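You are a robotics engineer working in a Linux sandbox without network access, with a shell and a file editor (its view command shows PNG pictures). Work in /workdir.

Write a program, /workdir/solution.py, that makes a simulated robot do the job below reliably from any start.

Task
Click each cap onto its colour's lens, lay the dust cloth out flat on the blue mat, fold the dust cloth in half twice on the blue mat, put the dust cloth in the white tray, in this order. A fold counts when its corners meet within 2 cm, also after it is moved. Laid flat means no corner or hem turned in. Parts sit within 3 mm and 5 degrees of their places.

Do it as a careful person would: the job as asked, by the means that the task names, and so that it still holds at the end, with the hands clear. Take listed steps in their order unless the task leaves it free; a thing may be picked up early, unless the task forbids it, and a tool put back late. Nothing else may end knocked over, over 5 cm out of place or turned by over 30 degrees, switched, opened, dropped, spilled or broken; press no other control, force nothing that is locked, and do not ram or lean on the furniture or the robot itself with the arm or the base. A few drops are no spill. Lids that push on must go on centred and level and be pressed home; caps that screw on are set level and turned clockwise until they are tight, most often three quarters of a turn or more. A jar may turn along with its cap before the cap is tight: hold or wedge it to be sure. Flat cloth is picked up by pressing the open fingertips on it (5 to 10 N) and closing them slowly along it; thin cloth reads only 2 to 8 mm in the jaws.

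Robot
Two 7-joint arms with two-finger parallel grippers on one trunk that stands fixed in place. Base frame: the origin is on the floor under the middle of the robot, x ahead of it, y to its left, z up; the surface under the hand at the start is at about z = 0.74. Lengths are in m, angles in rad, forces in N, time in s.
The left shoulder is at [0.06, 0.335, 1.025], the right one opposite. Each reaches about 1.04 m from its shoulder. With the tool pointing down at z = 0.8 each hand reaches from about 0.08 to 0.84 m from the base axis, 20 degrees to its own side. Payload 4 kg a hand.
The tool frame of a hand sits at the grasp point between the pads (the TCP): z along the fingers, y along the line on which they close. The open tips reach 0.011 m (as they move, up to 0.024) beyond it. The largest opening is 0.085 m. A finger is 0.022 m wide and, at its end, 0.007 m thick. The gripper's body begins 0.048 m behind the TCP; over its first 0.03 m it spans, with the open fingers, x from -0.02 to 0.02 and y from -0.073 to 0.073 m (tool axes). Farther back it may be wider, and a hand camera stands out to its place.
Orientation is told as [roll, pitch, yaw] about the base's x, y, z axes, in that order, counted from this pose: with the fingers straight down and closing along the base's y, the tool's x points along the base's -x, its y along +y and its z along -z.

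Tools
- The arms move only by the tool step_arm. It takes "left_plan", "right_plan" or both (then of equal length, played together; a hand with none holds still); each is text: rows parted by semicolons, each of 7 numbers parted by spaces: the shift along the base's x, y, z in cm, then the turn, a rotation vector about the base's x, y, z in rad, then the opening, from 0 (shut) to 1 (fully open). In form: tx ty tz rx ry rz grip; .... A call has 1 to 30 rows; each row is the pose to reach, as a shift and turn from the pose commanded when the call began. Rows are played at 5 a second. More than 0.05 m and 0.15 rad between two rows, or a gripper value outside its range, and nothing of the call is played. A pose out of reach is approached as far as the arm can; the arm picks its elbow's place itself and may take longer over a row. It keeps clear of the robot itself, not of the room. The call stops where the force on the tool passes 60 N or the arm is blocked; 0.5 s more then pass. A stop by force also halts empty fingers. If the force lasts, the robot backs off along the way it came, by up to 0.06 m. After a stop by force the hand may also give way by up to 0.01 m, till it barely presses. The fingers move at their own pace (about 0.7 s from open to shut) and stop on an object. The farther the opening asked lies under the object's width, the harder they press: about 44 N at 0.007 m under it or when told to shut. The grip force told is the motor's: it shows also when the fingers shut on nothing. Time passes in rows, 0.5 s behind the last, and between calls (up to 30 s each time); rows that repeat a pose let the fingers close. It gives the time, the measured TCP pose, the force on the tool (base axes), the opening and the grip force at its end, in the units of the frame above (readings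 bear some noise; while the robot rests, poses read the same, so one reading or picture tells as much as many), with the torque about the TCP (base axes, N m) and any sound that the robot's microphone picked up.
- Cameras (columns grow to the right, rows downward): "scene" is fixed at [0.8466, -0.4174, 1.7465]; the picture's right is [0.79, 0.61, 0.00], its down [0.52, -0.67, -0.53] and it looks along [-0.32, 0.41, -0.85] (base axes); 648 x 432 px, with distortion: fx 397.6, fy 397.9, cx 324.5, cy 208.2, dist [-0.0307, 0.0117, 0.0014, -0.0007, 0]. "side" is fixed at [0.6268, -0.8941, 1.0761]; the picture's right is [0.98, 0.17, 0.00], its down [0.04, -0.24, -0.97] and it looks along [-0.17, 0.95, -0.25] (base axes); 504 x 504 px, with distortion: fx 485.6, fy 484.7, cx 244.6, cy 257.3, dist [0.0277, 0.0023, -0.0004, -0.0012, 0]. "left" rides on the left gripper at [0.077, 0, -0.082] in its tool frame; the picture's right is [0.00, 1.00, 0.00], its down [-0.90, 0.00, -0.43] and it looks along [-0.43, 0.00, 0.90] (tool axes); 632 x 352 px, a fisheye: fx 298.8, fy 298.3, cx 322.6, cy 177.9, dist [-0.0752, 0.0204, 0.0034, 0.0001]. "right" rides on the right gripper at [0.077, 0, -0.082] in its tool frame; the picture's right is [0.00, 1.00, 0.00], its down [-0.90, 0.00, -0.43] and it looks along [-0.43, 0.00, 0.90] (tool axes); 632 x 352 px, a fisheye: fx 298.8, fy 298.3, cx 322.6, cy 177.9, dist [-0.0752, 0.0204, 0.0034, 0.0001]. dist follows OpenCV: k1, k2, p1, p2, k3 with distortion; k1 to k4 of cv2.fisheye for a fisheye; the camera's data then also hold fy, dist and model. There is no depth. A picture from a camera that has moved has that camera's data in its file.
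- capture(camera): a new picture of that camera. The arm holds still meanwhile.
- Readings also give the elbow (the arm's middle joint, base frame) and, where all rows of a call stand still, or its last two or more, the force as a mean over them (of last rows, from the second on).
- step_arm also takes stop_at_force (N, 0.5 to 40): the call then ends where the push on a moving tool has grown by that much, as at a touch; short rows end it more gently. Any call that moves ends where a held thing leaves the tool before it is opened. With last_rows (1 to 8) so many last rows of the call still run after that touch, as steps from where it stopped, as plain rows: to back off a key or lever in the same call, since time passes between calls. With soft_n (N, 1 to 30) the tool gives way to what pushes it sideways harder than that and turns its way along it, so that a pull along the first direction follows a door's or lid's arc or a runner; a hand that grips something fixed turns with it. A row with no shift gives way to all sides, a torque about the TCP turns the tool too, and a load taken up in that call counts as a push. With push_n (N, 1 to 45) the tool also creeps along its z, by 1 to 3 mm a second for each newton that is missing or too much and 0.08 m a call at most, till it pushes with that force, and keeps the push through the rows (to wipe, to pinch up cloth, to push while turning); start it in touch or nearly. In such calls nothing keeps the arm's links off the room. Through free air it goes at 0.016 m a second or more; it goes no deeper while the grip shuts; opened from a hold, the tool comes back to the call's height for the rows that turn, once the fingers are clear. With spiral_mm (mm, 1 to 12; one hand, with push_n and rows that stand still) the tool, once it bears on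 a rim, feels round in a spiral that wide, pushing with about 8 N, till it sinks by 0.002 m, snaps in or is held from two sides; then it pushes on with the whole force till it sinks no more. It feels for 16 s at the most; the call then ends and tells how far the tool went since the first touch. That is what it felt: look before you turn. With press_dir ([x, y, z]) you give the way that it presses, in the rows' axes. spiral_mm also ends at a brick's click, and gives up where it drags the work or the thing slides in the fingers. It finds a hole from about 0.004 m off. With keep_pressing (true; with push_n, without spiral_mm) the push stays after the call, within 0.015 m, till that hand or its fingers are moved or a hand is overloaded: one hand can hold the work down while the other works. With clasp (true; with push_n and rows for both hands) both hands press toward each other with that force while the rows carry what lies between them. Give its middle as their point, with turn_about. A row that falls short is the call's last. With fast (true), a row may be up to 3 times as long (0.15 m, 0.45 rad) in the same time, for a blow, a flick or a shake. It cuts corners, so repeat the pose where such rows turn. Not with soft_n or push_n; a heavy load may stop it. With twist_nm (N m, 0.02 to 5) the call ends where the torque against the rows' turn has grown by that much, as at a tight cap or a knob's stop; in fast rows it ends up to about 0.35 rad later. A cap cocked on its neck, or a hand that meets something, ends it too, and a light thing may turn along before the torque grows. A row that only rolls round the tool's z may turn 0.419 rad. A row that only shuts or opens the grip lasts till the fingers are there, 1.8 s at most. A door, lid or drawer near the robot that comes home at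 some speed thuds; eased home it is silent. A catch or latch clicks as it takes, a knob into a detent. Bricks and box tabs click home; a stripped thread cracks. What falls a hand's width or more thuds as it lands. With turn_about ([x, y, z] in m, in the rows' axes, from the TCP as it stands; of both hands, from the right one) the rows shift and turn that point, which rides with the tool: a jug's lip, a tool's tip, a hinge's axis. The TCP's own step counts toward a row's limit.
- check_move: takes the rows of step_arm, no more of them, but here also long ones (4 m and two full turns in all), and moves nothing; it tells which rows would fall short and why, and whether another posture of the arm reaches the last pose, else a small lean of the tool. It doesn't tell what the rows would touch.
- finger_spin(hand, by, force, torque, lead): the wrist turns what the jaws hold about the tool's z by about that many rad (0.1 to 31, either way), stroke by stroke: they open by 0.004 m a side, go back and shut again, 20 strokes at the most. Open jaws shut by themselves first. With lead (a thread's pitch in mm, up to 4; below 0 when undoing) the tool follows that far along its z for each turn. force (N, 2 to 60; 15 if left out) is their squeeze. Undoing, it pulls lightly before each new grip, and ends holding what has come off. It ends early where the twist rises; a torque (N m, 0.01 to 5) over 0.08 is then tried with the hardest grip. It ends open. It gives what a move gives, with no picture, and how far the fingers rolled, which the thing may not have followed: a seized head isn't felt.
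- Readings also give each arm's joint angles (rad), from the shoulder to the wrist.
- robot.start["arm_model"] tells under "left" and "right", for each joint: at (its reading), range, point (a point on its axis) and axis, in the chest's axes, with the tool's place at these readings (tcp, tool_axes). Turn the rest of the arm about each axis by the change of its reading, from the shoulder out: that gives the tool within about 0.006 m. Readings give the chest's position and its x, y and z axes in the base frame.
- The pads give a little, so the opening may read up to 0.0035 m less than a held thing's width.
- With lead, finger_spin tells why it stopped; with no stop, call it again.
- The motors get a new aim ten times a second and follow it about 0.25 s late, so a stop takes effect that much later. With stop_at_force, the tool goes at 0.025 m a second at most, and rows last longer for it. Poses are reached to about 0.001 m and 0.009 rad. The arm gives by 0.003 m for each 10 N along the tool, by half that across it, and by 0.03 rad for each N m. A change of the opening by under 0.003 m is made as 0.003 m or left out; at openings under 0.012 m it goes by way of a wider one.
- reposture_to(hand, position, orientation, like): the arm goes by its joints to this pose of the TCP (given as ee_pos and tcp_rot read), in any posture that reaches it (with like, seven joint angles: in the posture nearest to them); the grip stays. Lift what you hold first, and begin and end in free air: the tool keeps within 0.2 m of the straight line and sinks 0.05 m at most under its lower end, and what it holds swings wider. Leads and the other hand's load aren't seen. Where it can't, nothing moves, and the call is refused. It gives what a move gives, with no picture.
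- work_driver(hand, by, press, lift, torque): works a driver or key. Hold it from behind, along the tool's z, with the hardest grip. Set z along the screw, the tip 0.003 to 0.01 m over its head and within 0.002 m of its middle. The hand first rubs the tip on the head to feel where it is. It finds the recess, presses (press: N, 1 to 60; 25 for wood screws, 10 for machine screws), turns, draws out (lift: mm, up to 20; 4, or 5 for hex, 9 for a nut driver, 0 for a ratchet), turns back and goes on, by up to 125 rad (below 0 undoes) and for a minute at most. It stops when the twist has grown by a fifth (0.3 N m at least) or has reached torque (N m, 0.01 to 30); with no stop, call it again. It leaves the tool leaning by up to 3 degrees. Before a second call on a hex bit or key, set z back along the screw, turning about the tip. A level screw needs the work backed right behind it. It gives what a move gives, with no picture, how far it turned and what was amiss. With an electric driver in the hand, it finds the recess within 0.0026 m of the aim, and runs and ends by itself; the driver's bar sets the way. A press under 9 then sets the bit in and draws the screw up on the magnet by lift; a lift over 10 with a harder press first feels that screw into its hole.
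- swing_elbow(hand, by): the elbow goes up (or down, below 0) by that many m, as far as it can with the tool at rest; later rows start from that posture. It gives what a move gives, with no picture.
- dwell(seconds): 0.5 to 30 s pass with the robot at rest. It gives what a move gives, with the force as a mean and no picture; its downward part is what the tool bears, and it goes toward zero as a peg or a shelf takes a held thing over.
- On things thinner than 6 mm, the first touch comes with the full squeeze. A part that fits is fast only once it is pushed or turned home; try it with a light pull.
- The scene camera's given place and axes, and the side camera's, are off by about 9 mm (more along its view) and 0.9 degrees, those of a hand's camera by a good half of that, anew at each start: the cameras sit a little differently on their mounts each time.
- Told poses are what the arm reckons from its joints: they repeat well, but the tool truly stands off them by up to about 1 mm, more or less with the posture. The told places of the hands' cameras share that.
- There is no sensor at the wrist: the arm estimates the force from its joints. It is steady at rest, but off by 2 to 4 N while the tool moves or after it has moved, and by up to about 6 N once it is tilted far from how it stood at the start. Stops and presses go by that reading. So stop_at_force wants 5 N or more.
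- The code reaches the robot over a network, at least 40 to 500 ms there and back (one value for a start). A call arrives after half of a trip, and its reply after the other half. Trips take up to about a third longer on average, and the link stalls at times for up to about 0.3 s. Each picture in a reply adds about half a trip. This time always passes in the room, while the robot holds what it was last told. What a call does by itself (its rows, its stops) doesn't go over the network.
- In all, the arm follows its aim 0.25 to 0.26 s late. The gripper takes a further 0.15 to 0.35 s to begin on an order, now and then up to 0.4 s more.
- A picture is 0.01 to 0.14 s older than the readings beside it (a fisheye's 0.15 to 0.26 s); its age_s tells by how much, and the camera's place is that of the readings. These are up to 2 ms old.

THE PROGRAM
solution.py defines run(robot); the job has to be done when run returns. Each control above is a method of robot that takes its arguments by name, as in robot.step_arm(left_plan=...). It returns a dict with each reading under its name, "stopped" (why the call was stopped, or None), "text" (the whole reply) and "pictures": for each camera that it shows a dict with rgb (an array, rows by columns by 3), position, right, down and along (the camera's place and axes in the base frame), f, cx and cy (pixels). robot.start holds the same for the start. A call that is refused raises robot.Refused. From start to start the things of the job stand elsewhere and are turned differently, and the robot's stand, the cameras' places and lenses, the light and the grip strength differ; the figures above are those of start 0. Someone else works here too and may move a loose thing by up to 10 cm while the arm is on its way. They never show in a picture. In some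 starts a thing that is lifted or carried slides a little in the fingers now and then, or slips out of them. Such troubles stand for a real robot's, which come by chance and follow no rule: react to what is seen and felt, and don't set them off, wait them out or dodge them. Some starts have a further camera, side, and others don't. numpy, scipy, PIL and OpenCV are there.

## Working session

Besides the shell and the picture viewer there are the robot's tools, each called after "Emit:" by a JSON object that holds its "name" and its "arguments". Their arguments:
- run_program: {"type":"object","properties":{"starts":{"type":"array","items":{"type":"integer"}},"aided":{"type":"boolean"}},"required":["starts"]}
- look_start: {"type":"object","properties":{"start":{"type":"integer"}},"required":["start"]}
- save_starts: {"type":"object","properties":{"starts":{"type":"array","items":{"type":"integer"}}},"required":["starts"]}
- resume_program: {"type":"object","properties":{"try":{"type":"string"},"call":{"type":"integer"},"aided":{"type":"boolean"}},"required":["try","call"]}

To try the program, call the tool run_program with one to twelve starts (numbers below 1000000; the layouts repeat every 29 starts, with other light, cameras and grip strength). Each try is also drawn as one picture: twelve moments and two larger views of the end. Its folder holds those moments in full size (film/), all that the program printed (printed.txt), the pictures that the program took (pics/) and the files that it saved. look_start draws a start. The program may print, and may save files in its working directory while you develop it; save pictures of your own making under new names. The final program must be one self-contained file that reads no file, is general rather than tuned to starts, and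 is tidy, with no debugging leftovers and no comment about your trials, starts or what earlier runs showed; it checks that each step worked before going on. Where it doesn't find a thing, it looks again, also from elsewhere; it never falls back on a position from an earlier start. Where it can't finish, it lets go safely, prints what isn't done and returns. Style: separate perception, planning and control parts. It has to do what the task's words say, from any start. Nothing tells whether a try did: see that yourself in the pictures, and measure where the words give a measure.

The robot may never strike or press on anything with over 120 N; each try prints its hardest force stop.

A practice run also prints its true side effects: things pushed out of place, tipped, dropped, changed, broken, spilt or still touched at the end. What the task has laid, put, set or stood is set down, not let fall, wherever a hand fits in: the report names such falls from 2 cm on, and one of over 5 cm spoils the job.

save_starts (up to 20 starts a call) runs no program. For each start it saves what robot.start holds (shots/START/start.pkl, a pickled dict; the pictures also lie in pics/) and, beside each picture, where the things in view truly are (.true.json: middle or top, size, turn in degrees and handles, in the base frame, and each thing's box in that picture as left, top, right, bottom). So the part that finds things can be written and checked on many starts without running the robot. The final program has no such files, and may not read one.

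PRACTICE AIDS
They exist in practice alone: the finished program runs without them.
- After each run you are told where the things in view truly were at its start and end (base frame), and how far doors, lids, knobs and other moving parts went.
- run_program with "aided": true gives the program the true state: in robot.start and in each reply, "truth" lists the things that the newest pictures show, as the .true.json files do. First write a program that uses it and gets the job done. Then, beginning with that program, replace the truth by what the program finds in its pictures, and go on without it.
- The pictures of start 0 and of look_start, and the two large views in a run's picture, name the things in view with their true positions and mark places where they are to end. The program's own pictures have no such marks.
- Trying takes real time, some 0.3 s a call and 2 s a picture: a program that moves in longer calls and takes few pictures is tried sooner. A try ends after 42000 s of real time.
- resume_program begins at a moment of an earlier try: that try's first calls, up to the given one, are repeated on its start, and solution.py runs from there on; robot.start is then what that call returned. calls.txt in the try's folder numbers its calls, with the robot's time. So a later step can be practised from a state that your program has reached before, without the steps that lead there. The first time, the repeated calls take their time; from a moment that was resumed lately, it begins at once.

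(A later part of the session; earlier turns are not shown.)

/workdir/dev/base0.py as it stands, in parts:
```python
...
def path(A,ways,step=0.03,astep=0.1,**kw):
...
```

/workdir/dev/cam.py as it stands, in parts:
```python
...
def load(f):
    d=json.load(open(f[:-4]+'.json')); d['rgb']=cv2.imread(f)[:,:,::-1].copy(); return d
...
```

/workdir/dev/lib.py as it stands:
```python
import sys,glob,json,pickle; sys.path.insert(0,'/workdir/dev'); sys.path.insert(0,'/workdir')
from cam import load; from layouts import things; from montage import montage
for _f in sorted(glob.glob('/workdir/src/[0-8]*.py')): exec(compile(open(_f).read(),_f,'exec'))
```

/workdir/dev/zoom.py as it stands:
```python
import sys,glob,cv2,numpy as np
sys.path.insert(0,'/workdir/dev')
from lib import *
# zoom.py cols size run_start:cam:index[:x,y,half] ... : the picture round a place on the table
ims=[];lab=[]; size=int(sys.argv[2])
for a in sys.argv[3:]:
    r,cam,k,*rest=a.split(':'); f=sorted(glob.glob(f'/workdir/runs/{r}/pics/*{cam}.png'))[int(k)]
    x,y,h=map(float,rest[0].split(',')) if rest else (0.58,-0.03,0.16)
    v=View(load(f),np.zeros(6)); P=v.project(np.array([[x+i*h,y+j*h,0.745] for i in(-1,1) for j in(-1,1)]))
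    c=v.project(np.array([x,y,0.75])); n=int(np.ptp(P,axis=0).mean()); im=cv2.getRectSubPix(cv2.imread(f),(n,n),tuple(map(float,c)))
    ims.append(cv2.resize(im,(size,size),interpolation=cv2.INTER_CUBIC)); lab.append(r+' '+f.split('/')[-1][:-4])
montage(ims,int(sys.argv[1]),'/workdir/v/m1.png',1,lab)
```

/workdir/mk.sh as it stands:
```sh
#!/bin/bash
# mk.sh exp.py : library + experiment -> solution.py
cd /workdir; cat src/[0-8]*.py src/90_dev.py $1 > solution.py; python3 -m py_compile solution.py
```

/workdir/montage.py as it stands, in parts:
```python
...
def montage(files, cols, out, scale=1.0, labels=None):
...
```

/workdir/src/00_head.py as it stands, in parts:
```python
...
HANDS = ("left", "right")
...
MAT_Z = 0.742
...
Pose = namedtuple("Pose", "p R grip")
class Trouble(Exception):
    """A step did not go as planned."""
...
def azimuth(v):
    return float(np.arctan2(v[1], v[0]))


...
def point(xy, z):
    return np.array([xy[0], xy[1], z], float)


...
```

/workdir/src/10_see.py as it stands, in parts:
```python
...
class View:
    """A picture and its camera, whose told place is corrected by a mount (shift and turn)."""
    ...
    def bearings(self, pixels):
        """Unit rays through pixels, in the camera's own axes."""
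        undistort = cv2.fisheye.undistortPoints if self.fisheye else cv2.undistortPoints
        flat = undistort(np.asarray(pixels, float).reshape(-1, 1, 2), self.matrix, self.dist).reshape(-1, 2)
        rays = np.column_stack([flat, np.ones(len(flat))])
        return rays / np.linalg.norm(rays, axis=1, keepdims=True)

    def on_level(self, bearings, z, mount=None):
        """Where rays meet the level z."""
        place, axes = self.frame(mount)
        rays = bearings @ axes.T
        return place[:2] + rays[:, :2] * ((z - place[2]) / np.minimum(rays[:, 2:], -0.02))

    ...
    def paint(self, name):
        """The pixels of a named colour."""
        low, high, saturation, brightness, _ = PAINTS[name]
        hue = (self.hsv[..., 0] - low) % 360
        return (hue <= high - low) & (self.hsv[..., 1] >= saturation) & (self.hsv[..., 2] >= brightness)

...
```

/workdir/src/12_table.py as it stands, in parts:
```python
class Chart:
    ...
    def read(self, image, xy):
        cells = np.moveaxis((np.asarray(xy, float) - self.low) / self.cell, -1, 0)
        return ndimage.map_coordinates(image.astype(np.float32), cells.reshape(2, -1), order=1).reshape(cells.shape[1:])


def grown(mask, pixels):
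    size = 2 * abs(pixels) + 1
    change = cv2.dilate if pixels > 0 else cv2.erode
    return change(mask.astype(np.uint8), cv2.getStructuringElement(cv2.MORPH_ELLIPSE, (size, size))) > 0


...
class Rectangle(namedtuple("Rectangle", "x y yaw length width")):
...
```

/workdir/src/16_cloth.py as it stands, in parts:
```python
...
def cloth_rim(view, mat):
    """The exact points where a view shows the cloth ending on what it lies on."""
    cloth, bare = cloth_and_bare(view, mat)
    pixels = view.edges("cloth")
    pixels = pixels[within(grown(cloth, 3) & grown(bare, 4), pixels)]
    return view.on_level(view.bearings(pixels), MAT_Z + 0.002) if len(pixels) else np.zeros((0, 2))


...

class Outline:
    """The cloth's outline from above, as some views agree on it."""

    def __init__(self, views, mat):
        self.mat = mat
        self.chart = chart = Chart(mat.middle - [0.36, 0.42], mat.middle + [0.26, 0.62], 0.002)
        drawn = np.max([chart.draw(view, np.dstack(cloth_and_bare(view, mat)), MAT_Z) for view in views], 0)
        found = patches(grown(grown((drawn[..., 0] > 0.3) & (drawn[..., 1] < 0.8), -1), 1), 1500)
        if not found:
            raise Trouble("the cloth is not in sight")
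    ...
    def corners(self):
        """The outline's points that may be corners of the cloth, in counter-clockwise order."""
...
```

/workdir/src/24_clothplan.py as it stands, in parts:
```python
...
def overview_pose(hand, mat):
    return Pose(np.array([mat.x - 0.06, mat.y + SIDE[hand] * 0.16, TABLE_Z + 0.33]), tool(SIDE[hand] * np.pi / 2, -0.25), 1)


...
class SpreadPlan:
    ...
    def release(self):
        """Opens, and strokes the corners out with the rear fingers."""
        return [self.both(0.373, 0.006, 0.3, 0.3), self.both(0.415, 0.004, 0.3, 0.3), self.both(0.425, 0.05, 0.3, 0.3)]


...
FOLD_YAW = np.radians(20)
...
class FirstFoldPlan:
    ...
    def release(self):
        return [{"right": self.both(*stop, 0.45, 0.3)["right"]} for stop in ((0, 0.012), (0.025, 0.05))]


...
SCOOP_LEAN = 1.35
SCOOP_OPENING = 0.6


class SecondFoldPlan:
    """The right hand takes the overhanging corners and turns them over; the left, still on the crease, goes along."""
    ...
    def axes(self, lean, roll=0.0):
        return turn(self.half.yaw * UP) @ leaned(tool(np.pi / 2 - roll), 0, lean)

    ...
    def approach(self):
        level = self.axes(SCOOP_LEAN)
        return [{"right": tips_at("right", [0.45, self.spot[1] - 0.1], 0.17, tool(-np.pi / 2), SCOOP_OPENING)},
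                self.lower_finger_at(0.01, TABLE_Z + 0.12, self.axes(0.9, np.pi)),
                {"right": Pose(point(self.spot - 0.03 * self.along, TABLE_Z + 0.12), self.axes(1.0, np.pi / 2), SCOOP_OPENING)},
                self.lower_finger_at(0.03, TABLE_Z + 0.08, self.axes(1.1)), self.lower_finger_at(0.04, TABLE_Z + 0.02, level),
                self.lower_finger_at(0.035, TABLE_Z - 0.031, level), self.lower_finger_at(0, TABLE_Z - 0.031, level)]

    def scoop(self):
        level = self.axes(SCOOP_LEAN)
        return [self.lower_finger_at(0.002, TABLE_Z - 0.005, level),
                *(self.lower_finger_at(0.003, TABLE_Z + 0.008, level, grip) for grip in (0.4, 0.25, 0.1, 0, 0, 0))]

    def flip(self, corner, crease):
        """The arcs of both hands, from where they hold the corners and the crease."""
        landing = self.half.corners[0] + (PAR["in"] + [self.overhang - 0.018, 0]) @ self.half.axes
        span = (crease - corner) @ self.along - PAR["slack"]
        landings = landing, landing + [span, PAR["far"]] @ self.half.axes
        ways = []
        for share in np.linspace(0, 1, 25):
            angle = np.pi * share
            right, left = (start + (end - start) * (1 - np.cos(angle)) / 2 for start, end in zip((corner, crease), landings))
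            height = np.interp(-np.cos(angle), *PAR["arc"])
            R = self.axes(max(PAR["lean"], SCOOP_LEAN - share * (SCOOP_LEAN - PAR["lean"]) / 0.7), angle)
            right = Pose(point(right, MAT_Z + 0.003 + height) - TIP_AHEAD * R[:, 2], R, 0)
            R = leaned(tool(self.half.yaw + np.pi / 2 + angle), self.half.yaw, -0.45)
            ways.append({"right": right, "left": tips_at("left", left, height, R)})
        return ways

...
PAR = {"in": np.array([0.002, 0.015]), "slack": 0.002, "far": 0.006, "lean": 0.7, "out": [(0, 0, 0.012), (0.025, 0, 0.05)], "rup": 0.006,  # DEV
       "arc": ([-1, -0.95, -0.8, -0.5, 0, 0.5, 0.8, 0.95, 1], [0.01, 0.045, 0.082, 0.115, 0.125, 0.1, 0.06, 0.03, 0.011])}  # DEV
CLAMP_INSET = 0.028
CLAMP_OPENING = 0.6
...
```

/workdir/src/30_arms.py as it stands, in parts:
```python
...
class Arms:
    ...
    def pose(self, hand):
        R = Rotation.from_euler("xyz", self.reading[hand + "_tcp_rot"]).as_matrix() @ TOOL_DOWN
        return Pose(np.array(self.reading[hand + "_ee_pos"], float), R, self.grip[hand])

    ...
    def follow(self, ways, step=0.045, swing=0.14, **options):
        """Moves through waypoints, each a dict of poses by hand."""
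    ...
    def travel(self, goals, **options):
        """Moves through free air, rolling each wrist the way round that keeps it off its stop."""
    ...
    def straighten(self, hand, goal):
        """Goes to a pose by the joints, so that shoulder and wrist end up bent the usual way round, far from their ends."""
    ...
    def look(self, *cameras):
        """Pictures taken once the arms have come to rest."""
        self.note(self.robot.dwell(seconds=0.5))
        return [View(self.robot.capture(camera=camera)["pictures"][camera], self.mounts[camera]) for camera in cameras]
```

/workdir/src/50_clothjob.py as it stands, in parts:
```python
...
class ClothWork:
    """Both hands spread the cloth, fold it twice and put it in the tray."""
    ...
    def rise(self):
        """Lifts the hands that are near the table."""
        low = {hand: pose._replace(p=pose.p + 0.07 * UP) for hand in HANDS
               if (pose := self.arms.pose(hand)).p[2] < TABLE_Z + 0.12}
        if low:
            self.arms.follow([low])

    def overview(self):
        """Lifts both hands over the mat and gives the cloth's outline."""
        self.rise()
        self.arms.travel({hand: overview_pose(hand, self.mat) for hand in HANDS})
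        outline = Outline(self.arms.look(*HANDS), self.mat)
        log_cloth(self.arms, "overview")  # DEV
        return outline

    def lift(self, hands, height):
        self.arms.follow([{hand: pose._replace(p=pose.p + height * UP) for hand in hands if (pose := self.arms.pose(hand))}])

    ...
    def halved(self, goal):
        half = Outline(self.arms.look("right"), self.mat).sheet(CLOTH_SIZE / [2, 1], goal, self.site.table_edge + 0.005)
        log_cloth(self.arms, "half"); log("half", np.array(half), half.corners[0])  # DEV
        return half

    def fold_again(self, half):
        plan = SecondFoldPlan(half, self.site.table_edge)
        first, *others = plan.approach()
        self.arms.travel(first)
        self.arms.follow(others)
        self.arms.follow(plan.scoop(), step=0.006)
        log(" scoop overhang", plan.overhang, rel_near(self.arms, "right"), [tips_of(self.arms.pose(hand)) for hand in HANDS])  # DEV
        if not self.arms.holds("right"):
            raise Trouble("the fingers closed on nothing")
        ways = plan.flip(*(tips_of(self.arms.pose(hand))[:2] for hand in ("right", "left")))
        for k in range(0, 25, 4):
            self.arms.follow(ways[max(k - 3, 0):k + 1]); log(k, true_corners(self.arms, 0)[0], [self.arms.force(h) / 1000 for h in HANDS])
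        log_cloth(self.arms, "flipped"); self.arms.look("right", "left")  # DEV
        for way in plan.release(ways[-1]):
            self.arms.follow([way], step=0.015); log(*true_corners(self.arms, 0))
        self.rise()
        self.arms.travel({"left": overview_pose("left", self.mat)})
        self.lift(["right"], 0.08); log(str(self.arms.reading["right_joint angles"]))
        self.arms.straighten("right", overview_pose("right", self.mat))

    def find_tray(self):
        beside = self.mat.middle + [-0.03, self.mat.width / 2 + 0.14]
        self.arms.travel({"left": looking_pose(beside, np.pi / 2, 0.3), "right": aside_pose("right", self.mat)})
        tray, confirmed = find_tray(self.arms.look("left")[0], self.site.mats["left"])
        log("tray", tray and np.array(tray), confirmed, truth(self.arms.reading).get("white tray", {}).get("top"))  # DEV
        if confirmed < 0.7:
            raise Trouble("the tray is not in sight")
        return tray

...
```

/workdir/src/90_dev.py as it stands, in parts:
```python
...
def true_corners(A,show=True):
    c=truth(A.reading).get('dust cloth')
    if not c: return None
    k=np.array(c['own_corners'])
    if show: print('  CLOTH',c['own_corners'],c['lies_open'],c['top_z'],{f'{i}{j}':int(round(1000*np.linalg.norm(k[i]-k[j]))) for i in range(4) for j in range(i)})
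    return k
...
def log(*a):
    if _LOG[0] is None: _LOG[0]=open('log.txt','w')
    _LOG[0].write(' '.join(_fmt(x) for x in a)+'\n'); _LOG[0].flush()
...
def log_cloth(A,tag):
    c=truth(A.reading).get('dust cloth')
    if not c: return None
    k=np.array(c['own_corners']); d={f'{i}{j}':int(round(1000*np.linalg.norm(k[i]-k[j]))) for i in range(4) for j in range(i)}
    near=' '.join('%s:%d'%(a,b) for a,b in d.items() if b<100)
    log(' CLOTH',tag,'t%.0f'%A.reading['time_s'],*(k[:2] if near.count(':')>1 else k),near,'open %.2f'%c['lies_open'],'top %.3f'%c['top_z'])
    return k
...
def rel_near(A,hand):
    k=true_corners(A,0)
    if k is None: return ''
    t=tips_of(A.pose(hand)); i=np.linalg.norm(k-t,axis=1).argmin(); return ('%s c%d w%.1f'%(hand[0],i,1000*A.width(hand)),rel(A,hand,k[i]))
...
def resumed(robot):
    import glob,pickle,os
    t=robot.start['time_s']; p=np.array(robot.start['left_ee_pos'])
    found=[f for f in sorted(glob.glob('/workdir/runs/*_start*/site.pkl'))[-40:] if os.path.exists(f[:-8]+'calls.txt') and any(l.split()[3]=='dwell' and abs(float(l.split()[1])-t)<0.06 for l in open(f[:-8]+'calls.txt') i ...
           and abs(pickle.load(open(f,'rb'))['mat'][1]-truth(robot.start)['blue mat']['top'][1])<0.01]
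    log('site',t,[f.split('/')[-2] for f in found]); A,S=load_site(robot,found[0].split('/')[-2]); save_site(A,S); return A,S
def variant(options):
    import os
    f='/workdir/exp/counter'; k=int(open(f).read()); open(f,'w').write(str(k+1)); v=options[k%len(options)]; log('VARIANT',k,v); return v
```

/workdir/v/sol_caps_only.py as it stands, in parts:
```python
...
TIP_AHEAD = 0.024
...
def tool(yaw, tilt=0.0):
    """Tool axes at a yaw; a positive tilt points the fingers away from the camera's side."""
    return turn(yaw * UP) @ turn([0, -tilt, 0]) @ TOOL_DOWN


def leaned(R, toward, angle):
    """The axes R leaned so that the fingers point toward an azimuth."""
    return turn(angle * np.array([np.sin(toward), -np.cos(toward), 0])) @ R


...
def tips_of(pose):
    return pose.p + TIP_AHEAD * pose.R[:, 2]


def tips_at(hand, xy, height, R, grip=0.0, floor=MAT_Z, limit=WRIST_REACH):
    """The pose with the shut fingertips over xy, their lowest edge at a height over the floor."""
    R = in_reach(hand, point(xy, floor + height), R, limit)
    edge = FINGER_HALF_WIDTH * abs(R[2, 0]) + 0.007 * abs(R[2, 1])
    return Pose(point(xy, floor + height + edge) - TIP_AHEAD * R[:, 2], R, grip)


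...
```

View /workdir/v/m1.png

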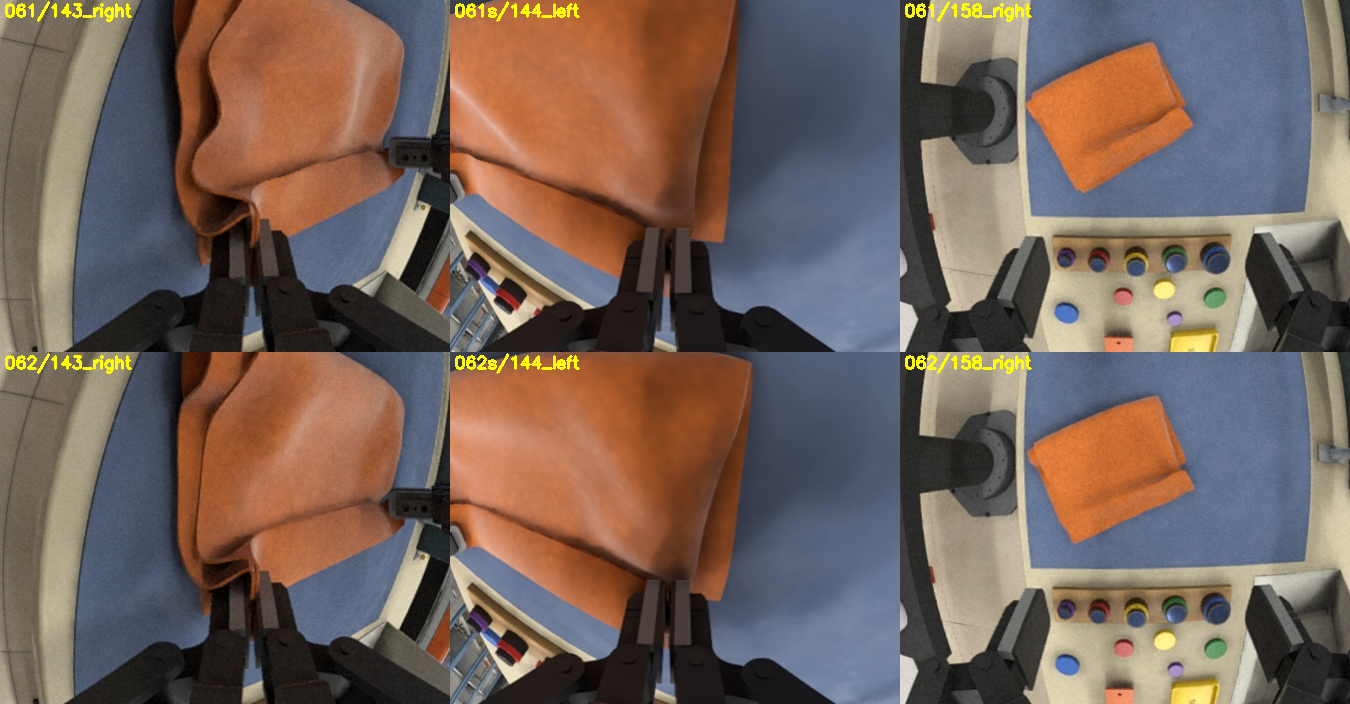

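```bash
cd /workdir; cat > exp/r4.py <<'E'
def hands_at(plan,corner,crease,bottom,s,height,lean=0.7):
    landing=bottom+(PAR['in']+[plan.overhang-0.018,0])@plan.half.axes
    span=(crease-corner)@plan.along-PAR['slack']
    landings=landing,landing+[span,PAR['far']]@plan.half.axes
    right,left=(a+(b-a)*(1+s)/2 for a,b in zip((corner,crease),landings))
    angle=np.arccos(-np.clip(s,-1,1)); angle=min(np.pi,angle*PAR['quick']); share=angle/np.pi
    R=plan.axes(max(lean,SCOOP_LEAN-share*(SCOOP_LEAN-lean)/0.7),angle)
    r=Pose(point(right,MAT_Z+0.003+height)-TIP_AHEAD*R[:,2],R,0)
    R=leaned(tool(plan.half.yaw+np.pi/2+angle),plan.half.yaw,-0.45)
    return {'right':r,'left':tips_at('left',left,max(0.011,height-PAR['lower']*np.sin(angle)),R)}
def fold2(A,S,W,half):
    plan=SecondFoldPlan(half,S.table_edge)
    first,*others=plan.approach(); A.travel(first); A.follow(others); A.follow(plan.scoop(),step=0.006)
    log(' scoop',plan.overhang,rel_near(A,'right'))
    corner,crease=(tips_of(A.pose(h))[:2] for h in('right','left')); bottom=half.corners[0]
    k=true_corners(A,0); i0=np.linalg.norm(k[:,:2]-bottom,axis=1).argmin()
    def c0(): return true_corners(A,0)[i0][:2]
    def rel(): return [(c[:2]-bottom)@half.axes.T for c in true_corners(A,0)]
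    arc=lambda s:np.interp(s,*PAR['arc'])
    for a,b in((0,10),(10,14),(14,18)):
        A.follow([hands_at(plan,corner,crease,bottom,s,arc(s)) for s in -np.cos(np.linspace(0,np.pi,25))[a:b]]); log('s',(c0()-bottom)@half.axes.T)
    for s,h in PAR['end']:
        way=hands_at(plan,corner,crease,c0(),s,h); A.follow([way],step=0.015); log('e',(c0()-bottom)@half.axes.T)
        if s<0.95: A.look('right','left')
    log('flipped',rel()); A.look('right','left')
    ws=plan.release(way); A.follow(ws[:2],step=0.015); log('r off',rel()); A.follow(ws[2:],step=0.015)
    W.rise(); A.travel({'left':overview_pose('left',W.mat)}); W.lift(['right'],0.08); A.straighten('right',overview_pose('right',W.mat))
    W.overview(); log('end',rel())
def run(robot):
    A,S=resumed(robot); W=ClothWork(A,S); X=[-1,-0.95,-0.8,-0.5,-0.2,0.2,0.6]
    PAR.update(quick=1.15,lower=0.0,end=[(0.85,0.03),(1,0.025),(1,0.011)])
    PAR.update(variant([{'arc':(X,[0.01,0.045,0.08,0.105,0.095,0.07,0.045])},{'arc':(X,[0.01,0.045,0.075,0.09,0.075,0.05,0.035]),'lower':0.01}]))
    try:
        fold2(A,S,W,W.halved(Rectangle(0.545,min(0.15,S.mat.y+0.17)-0.106,FOLD_YAW,0.2,0.3)))
    except Trouble as t:
        log('TROUBLE',t); log(A.reading['text'][:300]); log_cloth(A,'end'); A.look('scene')
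E
cat > dev/strip.py <<'E'
import sys,glob,cv2
sys.path.insert(0,'/workdir/dev')
from lib import *
# strip.py cols scale run_start:cam:idx ... : middle parts of pictures
ims=[];lab=[]
for a in sys.argv[3:]:
    r,cam,k=a.split(':'); f=sorted(glob.glob(f'/workdir/runs/{r}/pics/*{cam}.png'))[int(k)]
    im=cv2.imread(f); im=cv2.resize(im[:352,90:540],None,fx=float(sys.argv[2]),fy=float(sys.argv[2]),interpolation=cv2.INTER_AREA); ims.append(im); lab.append(r.replace('_start','/')+' '+f.split('/')[-1][:-4])
montage(ims,int(sys.argv[1]),'/workdir/v/m1.png',1,lab)
E
echo 0 > exp/counter; ./mk.sh exp/r4.py
```

```text
(no output)
```

Emit:
{"name": "resume_program", "arguments": {"try": "060_start3", "call": 99, "aided": true}}

```text
start 3: the program ran to its end; ended at 211 s after 28 calls; force stops 0; side effects: none; picture: runs/063_start3/film.png
truly, at the start (base frame, m): purple lens cap middle [0.68, -0.404, 0.746], turned -147.0 degrees; red lens cap middle [0.59, -0.352, 0.746], turned 109.0 degrees; yellow lens cap middle [0.658, -0.336, 0.746], turned -20.0 degrees; green lens cap middle [0.749, -0.363, 0.746], turned -108.0 degrees; blue lens cap middle [0.487, -0.395, 0.746], turned -19.0 degrees; dust cloth middle [0.631, 0.083, 0.751], its own corners [[0.51, -0.122, 0.743], [0.657, -0.049, 0.743], [0.758, 0.28, 0.761], [0.627, 0.211, 0.743]], 38% lying open; blue mat top [0.675, 0.04, 0.742], turned -90.0 degrees; white tray top [0.673, 0.436, 0.744], turned -91.0 degrees; chamber cover middle [0.58, -0.52, 0.757], turned -90.0 degrees; scrap tray middle [0.72, -0.52, 0.751], turned -90.0 degrees
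truly, at the end (base frame, m): purple lens cap middle [0.68, -0.404, 0.746], turned -147.0 degrees; red lens cap middle [0.59, -0.352, 0.746], turned 109.0 degrees; yellow lens cap middle [0.658, -0.336, 0.746], turned -20.0 degrees; green lens cap middle [0.749, -0.363, 0.746], turned -108.0 degrees; blue lens cap middle [0.487, -0.395, 0.746], turned -19.0 degrees; dust cloth middle [0.566, -0.05, 0.747], its own corners [[0.511, -0.143, 0.743], [0.529, -0.165, 0.747], [0.533, -0.169, 0.743], [0.512, -0.139, 0.745]], 30% lying open; blue mat top [0.675, 0.04, 0.742], turned -90.0 degrees; white tray top [0.673, 0.436, 0.744], turned -91.0 degrees; white tray middle [0.673, 0.436, 0.755], turned -91.0 degrees
```

Emit:
{"name": "resume_program", "arguments": {"try": "060_start3", "call": 99, "aided": true}}

```text
start 3: the program ran to its end; ended at 213 s after 28 calls; force stops 0; side effects: none; picture: runs/064_start3/film.png
truly, at the start (base frame, m): purple lens cap middle [0.68, -0.404, 0.746], turned -147.0 degrees; red lens cap middle [0.59, -0.352, 0.746], turned 109.0 degrees; yellow lens cap middle [0.658, -0.336, 0.746], turned -20.0 degrees; green lens cap middle [0.749, -0.363, 0.746], turned -108.0 degrees; blue lens cap middle [0.487, -0.395, 0.746], turned -19.0 degrees; dust cloth middle [0.631, 0.083, 0.751], its own corners [[0.51, -0.122, 0.743], [0.657, -0.049, 0.743], [0.758, 0.28, 0.761], [0.627, 0.211, 0.743]], 38% lying open; blue mat top [0.675, 0.04, 0.742], turned -90.0 degrees; white tray top [0.673, 0.436, 0.744], turned -91.0 degrees; chamber cover middle [0.58, -0.52, 0.757], turned -90.0 degrees; scrap tray middle [0.72, -0.52, 0.751], turned -90.0 degrees
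truly, at the end (base frame, m): purple lens cap middle [0.68, -0.404, 0.746], turned -147.0 degrees; red lens cap middle [0.59, -0.352, 0.746], turned 109.0 degrees; yellow lens cap middle [0.658, -0.336, 0.746], turned -20.0 degrees; green lens cap middle [0.749, -0.363, 0.746], turned -108.0 degrees; blue lens cap middle [0.487, -0.395, 0.746], turned -19.0 degrees; dust cloth middle [0.569, -0.056, 0.749], its own corners [[0.514, -0.148, 0.744], [0.525, -0.165, 0.743], [0.524, -0.162, 0.743], [0.515, -0.144, 0.746]], 28% lying open; blue mat top [0.675, 0.04, 0.742], turned -90.0 degrees; white tray top [0.673, 0.436, 0.744], turned -91.0 degrees; white tray middle [0.673, 0.436, 0.755], turned -91.0 degrees
```

```bash
cd /workdir; for r in 063 064; do grep -v "^site\|half\|scoop\|straighten\|^\[-\|VAR" runs/${r}_start3/log.txt | cut -c1-150; done; python3 dev/strip.py 4 0.75 $(for r in 063 064; do echo ${r}_start3:right:1 ${r}_start3:left:0 ${r}_start3:right:2 ${r}_start3:right:-1; done)
```

```text
s [1.2 1.0]
s [2.4 -3.8]
s [3.6 -10.9]
e [3.6 -10.9]
e [3.6 -10.9]
e [4.6 -11.3]
flipped ([4.6 -11.3] [10.3 -10.5] [8.8 -6.6] [6.1 -7.6])
r off ([4.0 -10.0] [11.8 -37] [13.9 -43] [6.5 -6.7])
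 CLOTH overview t211 [511 -143 743] [529 -165 747] 10:29 20:34 21:7 30:5 31:31 32:37 open 0.30 top 0.772
end ([4.0 -10.0] [11.8 -37] [13.9 -43] [6.5 -6.7])
s [0.5 -3.0]
s [3.5 -16.3]
s [4.4 -16.7]
e [3.5 -16.3]
e [3.5 -16.3]
e [4.4 -16.7]
flipped ([4.4 -16.7] [11.0 -14.1] [9.4 -10.1] [6.0 -13.0])
r off ([4.8 -15.8] [9.6 -37] [9.9 -34] [7.3 -12.5])
 CLOTH overview t213 [514 -148 744] [525 -165 743] 10:20 20:17 21:3 30:5 31:23 32:20 open 0.28 top 0.776
end ([4.8 -15.8] [8.1 -36] [8.4 -33] [7.3 -12.5])
```

View /workdir/v/m1.png

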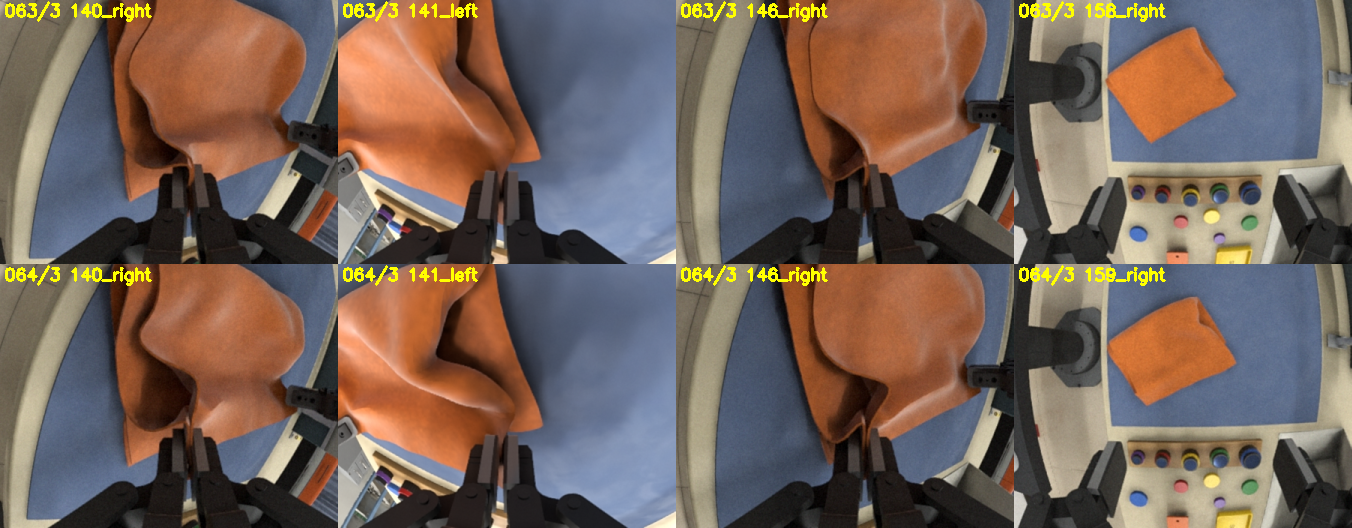

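```bash
cd /workdir; python3 - <<'E'
s=open('exp/r4.py').read()
s=s.replace("PAR.update(quick=1.15,lower=0.0,end=[(0.85,0.03),(1,0.025),(1,0.011)])","PAR.update(quick=1.2,lower=0.0,end=[(0.9,0.022),(1,0.011)]); PAR['in']=np.array([-0.002,0.037])")
s=s.replace("        if s<0.95: A.look('right','left')\n","")
s=s.replace("[{'arc':(X,[0.01,0.045,0.08,0.105,0.095,0.07,0.045])},{'arc':(X,[0.01,0.045,0.075,0.09,0.075,0.05,0.035]),'lower':0.01}]","[{'arc':(X,[0.01,0.045,0.078,0.1,0.09,0.065,0.04])},{'arc':(X,[0.01,0.04,0.07,0.085,0.07,0.045,0.03]),'lower':0.01}]")
open('exp/r4.py','w').write(s)
E
echo 0 > exp/counter; ./mk.sh exp/r4.py
```

```text
(no output)
```

Emit:
{"name": "resume_program", "arguments": {"try": "060_start3", "call": 99, "aided": true}}

```text
start 3: the program ran to its end; ended at 208 s after 24 calls; force stops 0; side effects: none; picture: runs/065_start3/film.png
truly, at the start (base frame, m): purple lens cap middle [0.68, -0.404, 0.746], turned -147.0 degrees; red lens cap middle [0.59, -0.352, 0.746], turned 109.0 degrees; yellow lens cap middle [0.658, -0.336, 0.746], turned -20.0 degrees; green lens cap middle [0.749, -0.363, 0.746], turned -108.0 degrees; blue lens cap middle [0.487, -0.395, 0.746], turned -19.0 degrees; dust cloth middle [0.631, 0.083, 0.751], its own corners [[0.51, -0.122, 0.743], [0.657, -0.049, 0.743], [0.758, 0.28, 0.761], [0.627, 0.211, 0.743]], 38% lying open; blue mat top [0.675, 0.04, 0.742], turned -90.0 degrees; white tray top [0.673, 0.436, 0.744], turned -91.0 degrees; chamber cover middle [0.58, -0.52, 0.757], turned -90.0 degrees; scrap tray middle [0.72, -0.52, 0.751], turned -90.0 degrees
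truly, at the end (base frame, m): purple lens cap middle [0.68, -0.404, 0.746], turned -147.0 degrees; red lens cap middle [0.59, -0.352, 0.746], turned 109.0 degrees; yellow lens cap middle [0.658, -0.336, 0.746], turned -20.0 degrees; green lens cap middle [0.749, -0.363, 0.746], turned -108.0 degrees; blue lens cap middle [0.487, -0.395, 0.746], turned -19.0 degrees; dust cloth middle [0.558, -0.036, 0.748], its own corners [[0.511, -0.143, 0.746], [0.505, -0.132, 0.75], [0.504, -0.129, 0.748], [0.51, -0.139, 0.747]], 27% lying open; blue mat top [0.675, 0.04, 0.742], turned -90.0 degrees; white tray top [0.673, 0.436, 0.744], turned -91.0 degrees; white tray middle [0.673, 0.436, 0.755], turned -91.0 degrees
```

Emit:
{"name": "resume_program", "arguments": {"try": "060_start3", "call": 99, "aided": true}}

```text
start 3: the program ran to its end; ended at 208 s after 24 calls; force stops 0; side effects: none; picture: runs/066_start3/film.png
truly, at the start (base frame, m): purple lens cap middle [0.68, -0.404, 0.746], turned -147.0 degrees; red lens cap middle [0.59, -0.352, 0.746], turned 109.0 degrees; yellow lens cap middle [0.658, -0.336, 0.746], turned -20.0 degrees; green lens cap middle [0.749, -0.363, 0.746], turned -108.0 degrees; blue lens cap middle [0.487, -0.395, 0.746], turned -19.0 degrees; dust cloth middle [0.631, 0.083, 0.751], its own corners [[0.51, -0.122, 0.743], [0.657, -0.049, 0.743], [0.758, 0.28, 0.761], [0.627, 0.211, 0.743]], 38% lying open; blue mat top [0.675, 0.04, 0.742], turned -90.0 degrees; white tray top [0.673, 0.436, 0.744], turned -91.0 degrees; chamber cover middle [0.58, -0.52, 0.757], turned -90.0 degrees; scrap tray middle [0.72, -0.52, 0.751], turned -90.0 degrees
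truly, at the end (base frame, m): purple lens cap middle [0.68, -0.404, 0.746], turned -147.0 degrees; red lens cap middle [0.59, -0.352, 0.746], turned 109.0 degrees; yellow lens cap middle [0.658, -0.336, 0.746], turned -20.0 degrees; green lens cap middle [0.749, -0.363, 0.746], turned -108.0 degrees; blue lens cap middle [0.487, -0.395, 0.746], turned -19.0 degrees; dust cloth middle [0.566, -0.051, 0.749], its own corners [[0.528, -0.161, 0.744], [0.518, -0.149, 0.75], [0.518, -0.147, 0.747], [0.529, -0.158, 0.746]], 26% lying open; blue mat top [0.675, 0.04, 0.742], turned -90.0 degrees; white tray top [0.673, 0.436, 0.744], turned -91.0 degrees; white tray middle [0.673, 0.436, 0.755], turned -91.0 degrees
```

```bash
cd /workdir; for r in 065 066; do grep -v "^site\|half\|scoop\|straighten\|^\[-\|VAR" runs/${r}_start3/log.txt | cut -c1-150; done; python3 dev/zoom.py 4 330 $(for r in 063 064 065 066; do echo ${r}_start3:right:-1:0.56,-0.05,0.15; done)
```

```text
s [1.6 2.0]
s [1.8 -2.5]
s [3.4 -6.4]
e [3.4 -6.4]
e [4.6 -11.3]
flipped ([4.6 -11.3] [7.0 17.0] [5.1 20] [4.7 -5.9])
r off ([4.0 -10.0] [2.9 2.5] [2.8 4.7] [4.7 -5.9])
 CLOTH overview t208 [511 -143 746] [505 -132 750] 10:13 20:16 21:4 30:4 31:9 32:12 open 0.27 top 0.770
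end ([4.0 -10.0] [2.9 2.5] [3.2 5.6] [4.7 -5.9])
s [0.6 -5.3]
s [0.9 -9.7]
s [3.9 -15.4]
e [5.8 -18.4]
e [10.8 -35]
flipped ([10.8 -35] [8.6 5.5] [6.6 8.5] [12.4 -31])
r off ([12.5 -33] [7.7 -19.2] [8.9 -16.4] [14.6 -31])
 CLOTH overview t207 [528 -161 744] [518 -149 750] 10:17 20:17 21:4 30:4 31:15 32:16 open 0.26 top 0.785
end ([12.5 -33] [8.1 -18.3] [8.9 -16.4] [14.6 -31])
```

View /workdir/v/m1.png

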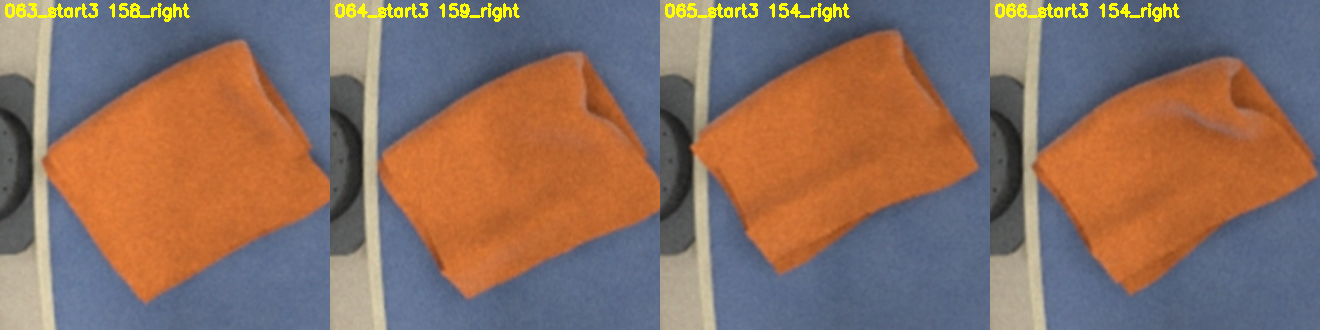

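```bash
cd /workdir; cat dev/lib.py | head -40; cat > dev/t_bot.py <<'E'
import pickle
from lib import *
ims=[];lab=[]
half=Rectangle(0.534,0.042,0.409,0.198,0.301)
for r,kr,kl in(('063',1,0),('064',1,0)):
    d=pickle.load(open(f'runs/{r}_start3/site.pkl','rb')); mat=Rectangle(*d['mat'])
    im=np.zeros((300,600,3),np.uint8)+255
    for cam,k,col in(('right',kr,(0,0,255)),('left',kl,(255,0,0))):
        v=View(load(sorted(glob.glob(f'runs/{r}_start3/pics/*{cam}.png'))[k]),d['mounts'][cam])
        q=(cloth_rim(v,mat)-half.corners[0])@half.axes.T*2000
        for x,y in q: cv2.circle(im,(int(x+100),int(220-y)),1,col,-1)
    cv2.rectangle(im,(100,220),(496,-50),(0,160,0),1); ims.append(im); lab.append(r)
montage(ims,2,'v/m1.png',1,lab)
E
python3 dev/t_bot.py
```

```text
import sys,glob,json,pickle; sys.path.insert(0,'/workdir/dev'); sys.path.insert(0,'/workdir')
from cam import load; from layouts import things; from montage import montage
for _f in sorted(glob.glob('/workdir/src/[0-8]*.py')): exec(compile(open(_f).read(),_f,'exec'))
```

View /workdir/v/m1.png

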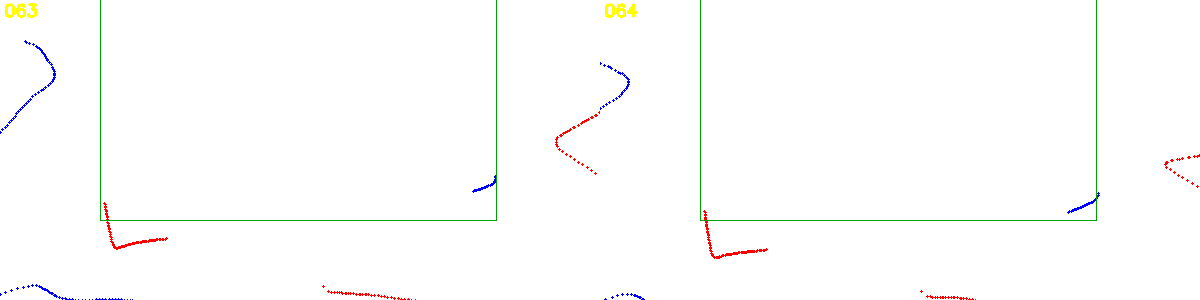

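```bash
cd /workdir; python3 - <<'E'
s=open('src/16_cloth.py').read()
s=s.replace('''class Outline:
''','''def outermost(view, near, outward):
    """The corner of the lying cloth near a place that juts out farthest in a direction, seen from that side."""
    pixels = np.argwhere(grown(grown(view.paint("cloth"), -2), 2))[:, ::-1]
    xy = view.on_level(view.bearings(pixels), MAT_Z + 0.003) if len(pixels) else np.zeros((0, 2))
    xy = xy[np.linalg.norm(xy - near, axis=1) < 0.05]
    if len(xy) < 200:
        raise Trouble("a corner of the lower half is not in sight")
    return xy[np.argsort(xy @ outward)[-5:]].mean(0)


class Outline:
''')
open('src/16_cloth.py','w').write(s)

s=open('src/24_clothplan.py').read()
a=s.index('    def flip(self, corner, crease):'); b=s.index('CLAMP_INSET = 0.028')
s=s[:a]+'''    def over(self, held, lower, share, height):
        """Both hands a share of the way from where they held the upper corners to over the two lower ones."""
        side = Rectangle(0, 0, azimuth(lower["left"] - lower["right"]), 0, 0)
        span = (held["left"] - held["right"]) @ self.along - 0.002
        inserted = self.overhang - PAR["lost"]
        landings = {"right": [inserted, PAR["near"]], "left": [inserted + span, PAR["far"]]}
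        right, left = (held[hand] + share * (lower["right"] + landings[hand] @ side.axes - held[hand]) for hand in landings)
        roll = min(np.pi, 1.2 * np.arccos(1 - 2 * share))
        R = self.axes(max(LANDING_LEAN, SCOOP_LEAN - 0.3 * roll), roll)
        return {"right": Pose(point(right, MAT_Z + 0.003 + height) - TIP_AHEAD * R[:, 2], R, 0),
                "left": tips_at("left", left, height - PAR["lower"] * np.sin(roll),
                                leaned(tool(self.half.yaw + np.pi / 2 + roll), self.half.yaw, -0.45))}

    def flip(self, held):
        lower = dict(zip(("right", "left"), self.half.corners))
        return [self.over(held, lower, share, np.interp(share, *PAR["arc"])) for share in (1 - np.cos(np.linspace(0, 2.7, 21))) / 2]

    def land(self, held, lower):
        return [self.over(held, lower, 1, height) for height in (0.026, 0.011)]

    def release(self, poses):
        """The right hand slips off while the left one still holds the edge taut."""
        left, right = poses["left"], poses["right"]._replace(grip=0.12)
        return [{"right": right}, {"right": right._replace(p=right.p + point(-0.035 * self.along, 0.006))},
                *({"left": tips_at("left", tips_of(left)[:2] + out * self.along, height, left.R, 0.3)}
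                  for out, height in ((0, 0.012), (0.025, 0.05)))]


PAR = {"lost": 0.019, "near": 0.022, "far": 0.02, "lower": 0.012,  # DEV
       "arc": ([0, 0.025, 0.1, 0.25, 0.4, 0.6, 0.8, 0.95], [0.01, 0.045, 0.078, 0.102, 0.095, 0.07, 0.045, 0.03])}  # DEV
'''+s[b:]
s=s.replace('SCOOP_OPENING = 0.6\n','SCOOP_OPENING = 0.6\nLANDING_LEAN = 0.7\n')
open('src/24_clothplan.py','w').write(s)

s=open('src/50_clothjob.py').read()
a=s.index('        ways = plan.flip('); b=s.index('    def find_tray(self):')
s=s[:a]+'''        held = {hand: tips_of(self.arms.pose(hand))[:2] for hand in HANDS}
        self.arms.follow(plan.flip(held))
        lower = {hand: outermost(view, half.corners[end], [2 * end - 1, -1] @ half.axes)
                 for hand, end, view in zip(HANDS, (1, 0), self.arms.look(*HANDS))}
        log(" lower moved", [(lower[hand] - half.corners[end]) @ half.axes.T for hand, end in zip(HANDS, (1, 0))]); log_stack(self.arms, "hover", lower)  # DEV
        landing = plan.land(held, lower)
        self.arms.follow(landing, step=0.015)
        log_stack(self.arms, "landed", lower)  # DEV
        self.arms.follow(plan.release(landing[-1]), step=0.015)
        self.rise()
        self.arms.travel({"left": overview_pose("left", self.mat)})
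        self.lift(["right"], 0.08)
        self.arms.straighten("right", overview_pose("right", self.mat))
        log_stack(self.arms, "released", lower)  # DEV

'''+s[b:]
open('src/50_clothjob.py','w').write(s)
open('src/90_dev.py','a').write('''def log_stack(A,tag,lower):
    k=true_corners(A,0)
    if k is not None: log(' ',tag,*((k[:,:2]-lower['right'])@Rectangle(0,0,azimuth(lower['left']-lower['right']),0,0).axes.T))
''')
E
cat > exp/r3.py <<'E'
def run(robot):
    A,S=resumed(robot); W=ClothWork(A,S)
    PAR.update(variant([{},{'lower':0.025,'near':0.026}]))
    try:
        W.fold_again(W.halved(Rectangle(0.545,min(0.15,S.mat.y+0.17)-0.106,FOLD_YAW,0.2,0.3)))
        W.overview()
    except Trouble as t:
        log('TROUBLE',t); log(A.reading['text'][:300]); log_cloth(A,'end'); A.look('scene')
E
echo 0 > exp/counter; ./mk.sh exp/r3.py
```

```text
(no output)
```

Emit:
{"name": "resume_program", "arguments": {"try": "066_start3", "call": 99, "aided": true}}

```text
start 3: the program ran to its end; ended at 206 s after 21 calls; force stops 0; side effects: none; picture: runs/067_start3/film.png
truly, at the start (base frame, m): purple lens cap middle [0.68, -0.404, 0.746], turned -147.0 degrees; red lens cap middle [0.59, -0.352, 0.746], turned 109.0 degrees; yellow lens cap middle [0.658, -0.336, 0.746], turned -20.0 degrees; green lens cap middle [0.749, -0.363, 0.746], turned -108.0 degrees; blue lens cap middle [0.487, -0.395, 0.746], turned -19.0 degrees; dust cloth middle [0.631, 0.083, 0.751], its own corners [[0.51, -0.122, 0.743], [0.657, -0.049, 0.743], [0.758, 0.28, 0.761], [0.627, 0.211, 0.743]], 38% lying open; blue mat top [0.675, 0.04, 0.742], turned -90.0 degrees; white tray top [0.673, 0.436, 0.744], turned -91.0 degrees; chamber cover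 middle [0.58, -0.52, 0.757], turned -90.0 degrees; scrap tray middle [0.72, -0.52, 0.751], turned -90.0 degrees
truly, at the end (base frame, m): purple lens cap middle [0.68, -0.404, 0.746], turned -147.0 degrees; red lens cap middle [0.59, -0.352, 0.746], turned 109.0 degrees; yellow lens cap middle [0.658, -0.336, 0.746], turned -20.0 degrees; green lens cap middle [0.749, -0.363, 0.746], turned -108.0 degrees; blue lens cap middle [0.487, -0.395, 0.746], turned -19.0 degrees; dust cloth middle [0.57, -0.055, 0.748], its own corners [[0.499, -0.143, 0.745], [0.499, -0.14, 0.751], [0.5, -0.138, 0.748], [0.5, -0.139, 0.746]], 24% lying open; blue mat top [0.675, 0.04, 0.742], turned -90.0 degrees; white tray top [0.673, 0.436, 0.744], turned -91.0 degrees; white tray middle [0.673, 0.436, 0.755], turned -91.0 degrees
```

Emit:
{"name": "resume_program", "arguments": {"try": "066_start3", "call": 99, "aided": true}}

```text
start 3: the program ran to its end; ended at 207 s after 21 calls; force stops 0; side effects: none; picture: runs/068_start3/film.png
truly, at the start (base frame, m): purple lens cap middle [0.68, -0.404, 0.746], turned -147.0 degrees; red lens cap middle [0.59, -0.352, 0.746], turned 109.0 degrees; yellow lens cap middle [0.658, -0.336, 0.746], turned -20.0 degrees; green lens cap middle [0.749, -0.363, 0.746], turned -108.0 degrees; blue lens cap middle [0.487, -0.395, 0.746], turned -19.0 degrees; dust cloth middle [0.631, 0.083, 0.751], its own corners [[0.51, -0.122, 0.743], [0.657, -0.049, 0.743], [0.758, 0.28, 0.761], [0.627, 0.211, 0.743]], 38% lying open; blue mat top [0.675, 0.04, 0.742], turned -90.0 degrees; white tray top [0.673, 0.436, 0.744], turned -91.0 degrees; chamber cover middle [0.58, -0.52, 0.757], turned -90.0 degrees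; scrap tray middle [0.72, -0.52, 0.751], turned -90.0 degrees
truly, at the end (base frame, m): purple lens cap middle [0.68, -0.404, 0.746], turned -147.0 degrees; red lens cap middle [0.59, -0.352, 0.746], turned 109.0 degrees; yellow lens cap middle [0.658, -0.336, 0.746], turned -20.0 degrees; green lens cap middle [0.749, -0.363, 0.746], turned -108.0 degrees; blue lens cap middle [0.487, -0.395, 0.746], turned -19.0 degrees; dust cloth middle [0.576, -0.057, 0.748], its own corners [[0.506, -0.146, 0.745], [0.504, -0.139, 0.75], [0.504, -0.137, 0.747], [0.507, -0.143, 0.746]], 25% lying open; blue mat top [0.675, 0.04, 0.742], turned -90.0 degrees; white tray top [0.673, 0.436, 0.744], turned -91.0 degrees; white tray middle [0.673, 0.436, 0.755], turned -91.0 degrees
```

```bash
cd /workdir; for r in 067 068; do grep -v "^site\|half\|scoop\|straighten\|^\[-\|VAR" runs/${r}_start3/log.txt | cut -c1-150; done; python3 dev/zoom.py 4 330 $(for r in 067 068; do echo ${r}_start3:right:-1:0.56,-0.05,0.15 ${r}_start3:left:-1:0.56,-0.05,0.15; done)
```

```text
 lower moved ([-9.5 -4.2] [-3.6 -2.4])
  hover [-2.6 -1.0] [8.8 23] [7.8 26] [-1.6 4.0]
  landed [-5.6 -3.0] [4.4 8.0] [3.4 10.6] [-3.7 1.6]
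  released [-3.4 -2.8] [-2.2 -0.1] [-0.5 1.4] [-0.9 0.5]
 CLOTH overview t206 [499 -143 745] [499 -140 751] 10:7 20:6 21:4 30:4 31:5 32:2 open 0.24 top 0.767
 lower moved ([-8.2 -7.8] [-1.7 -3.3])
  hover [-2.6 -0.9] [7.1 29] [6.4 32] [-1.7 4.1]
  landed [-5.1 -4.3] [4.5 11.3] [3.7 14.8] [-3.0 -1.9]
  released [0.1 -7.5] [0.9 -0.2] [1.6 1.6] [2.2 -5.0]
 CLOTH overview t206 [506 -146 745] [504 -139 750] 10:9 20:9 21:4 30:3 31:6 32:7 open 0.25 top 0.768
```

View /workdir/v/m1.png

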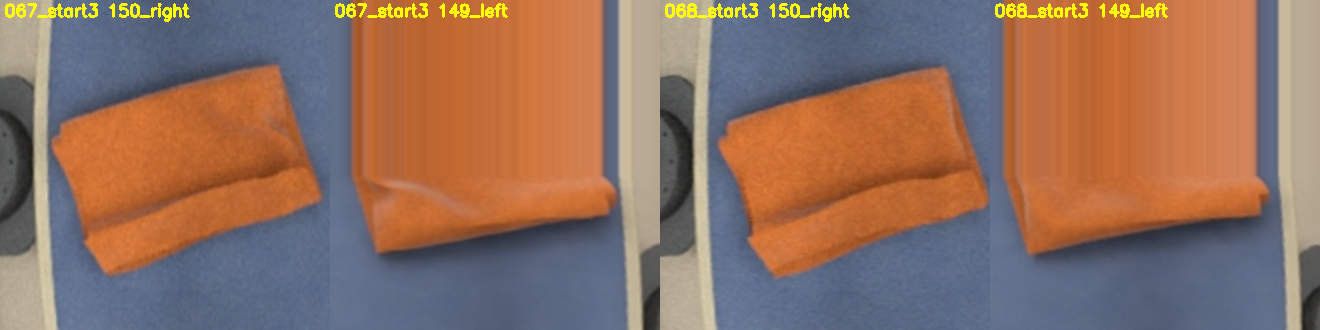

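```bash
cd /workdir; cat > exp/r3.py <<'E'
def run(robot):
    A,S=resumed(robot); W=ClothWork(A,S)
    half=W.halved(Rectangle(0.545,min(0.15,S.mat.y+0.17)-0.106,FOLD_YAW,0.2,0.3))
    plan=SecondFoldPlan(half,S.table_edge)
    first,*others=plan.approach(); A.travel(first); A.follow(others); A.follow(plan.scoop(),step=0.006)
    held={h:tips_of(A.pose(h))[:2] for h in HANDS}; ways=plan.flip(held); print(list(A.mounts))
    for a,b in((0,7),(7,10),(10,12),(12,14),(14,17),(17,21)):
        A.follow(ways[a:b]); A.look('scene','right'); log((true_corners(A,0)[0][:2]-half.corners[0])@half.axes.T,[((tips_of(A.pose(h))[:2]-half.corners[0])@half.axes.T,tips_of(A.pose(h))[2]-MAT_Z) for h in HANDS])
E
./mk.sh exp/r3.py
```

```text
(no output)
```

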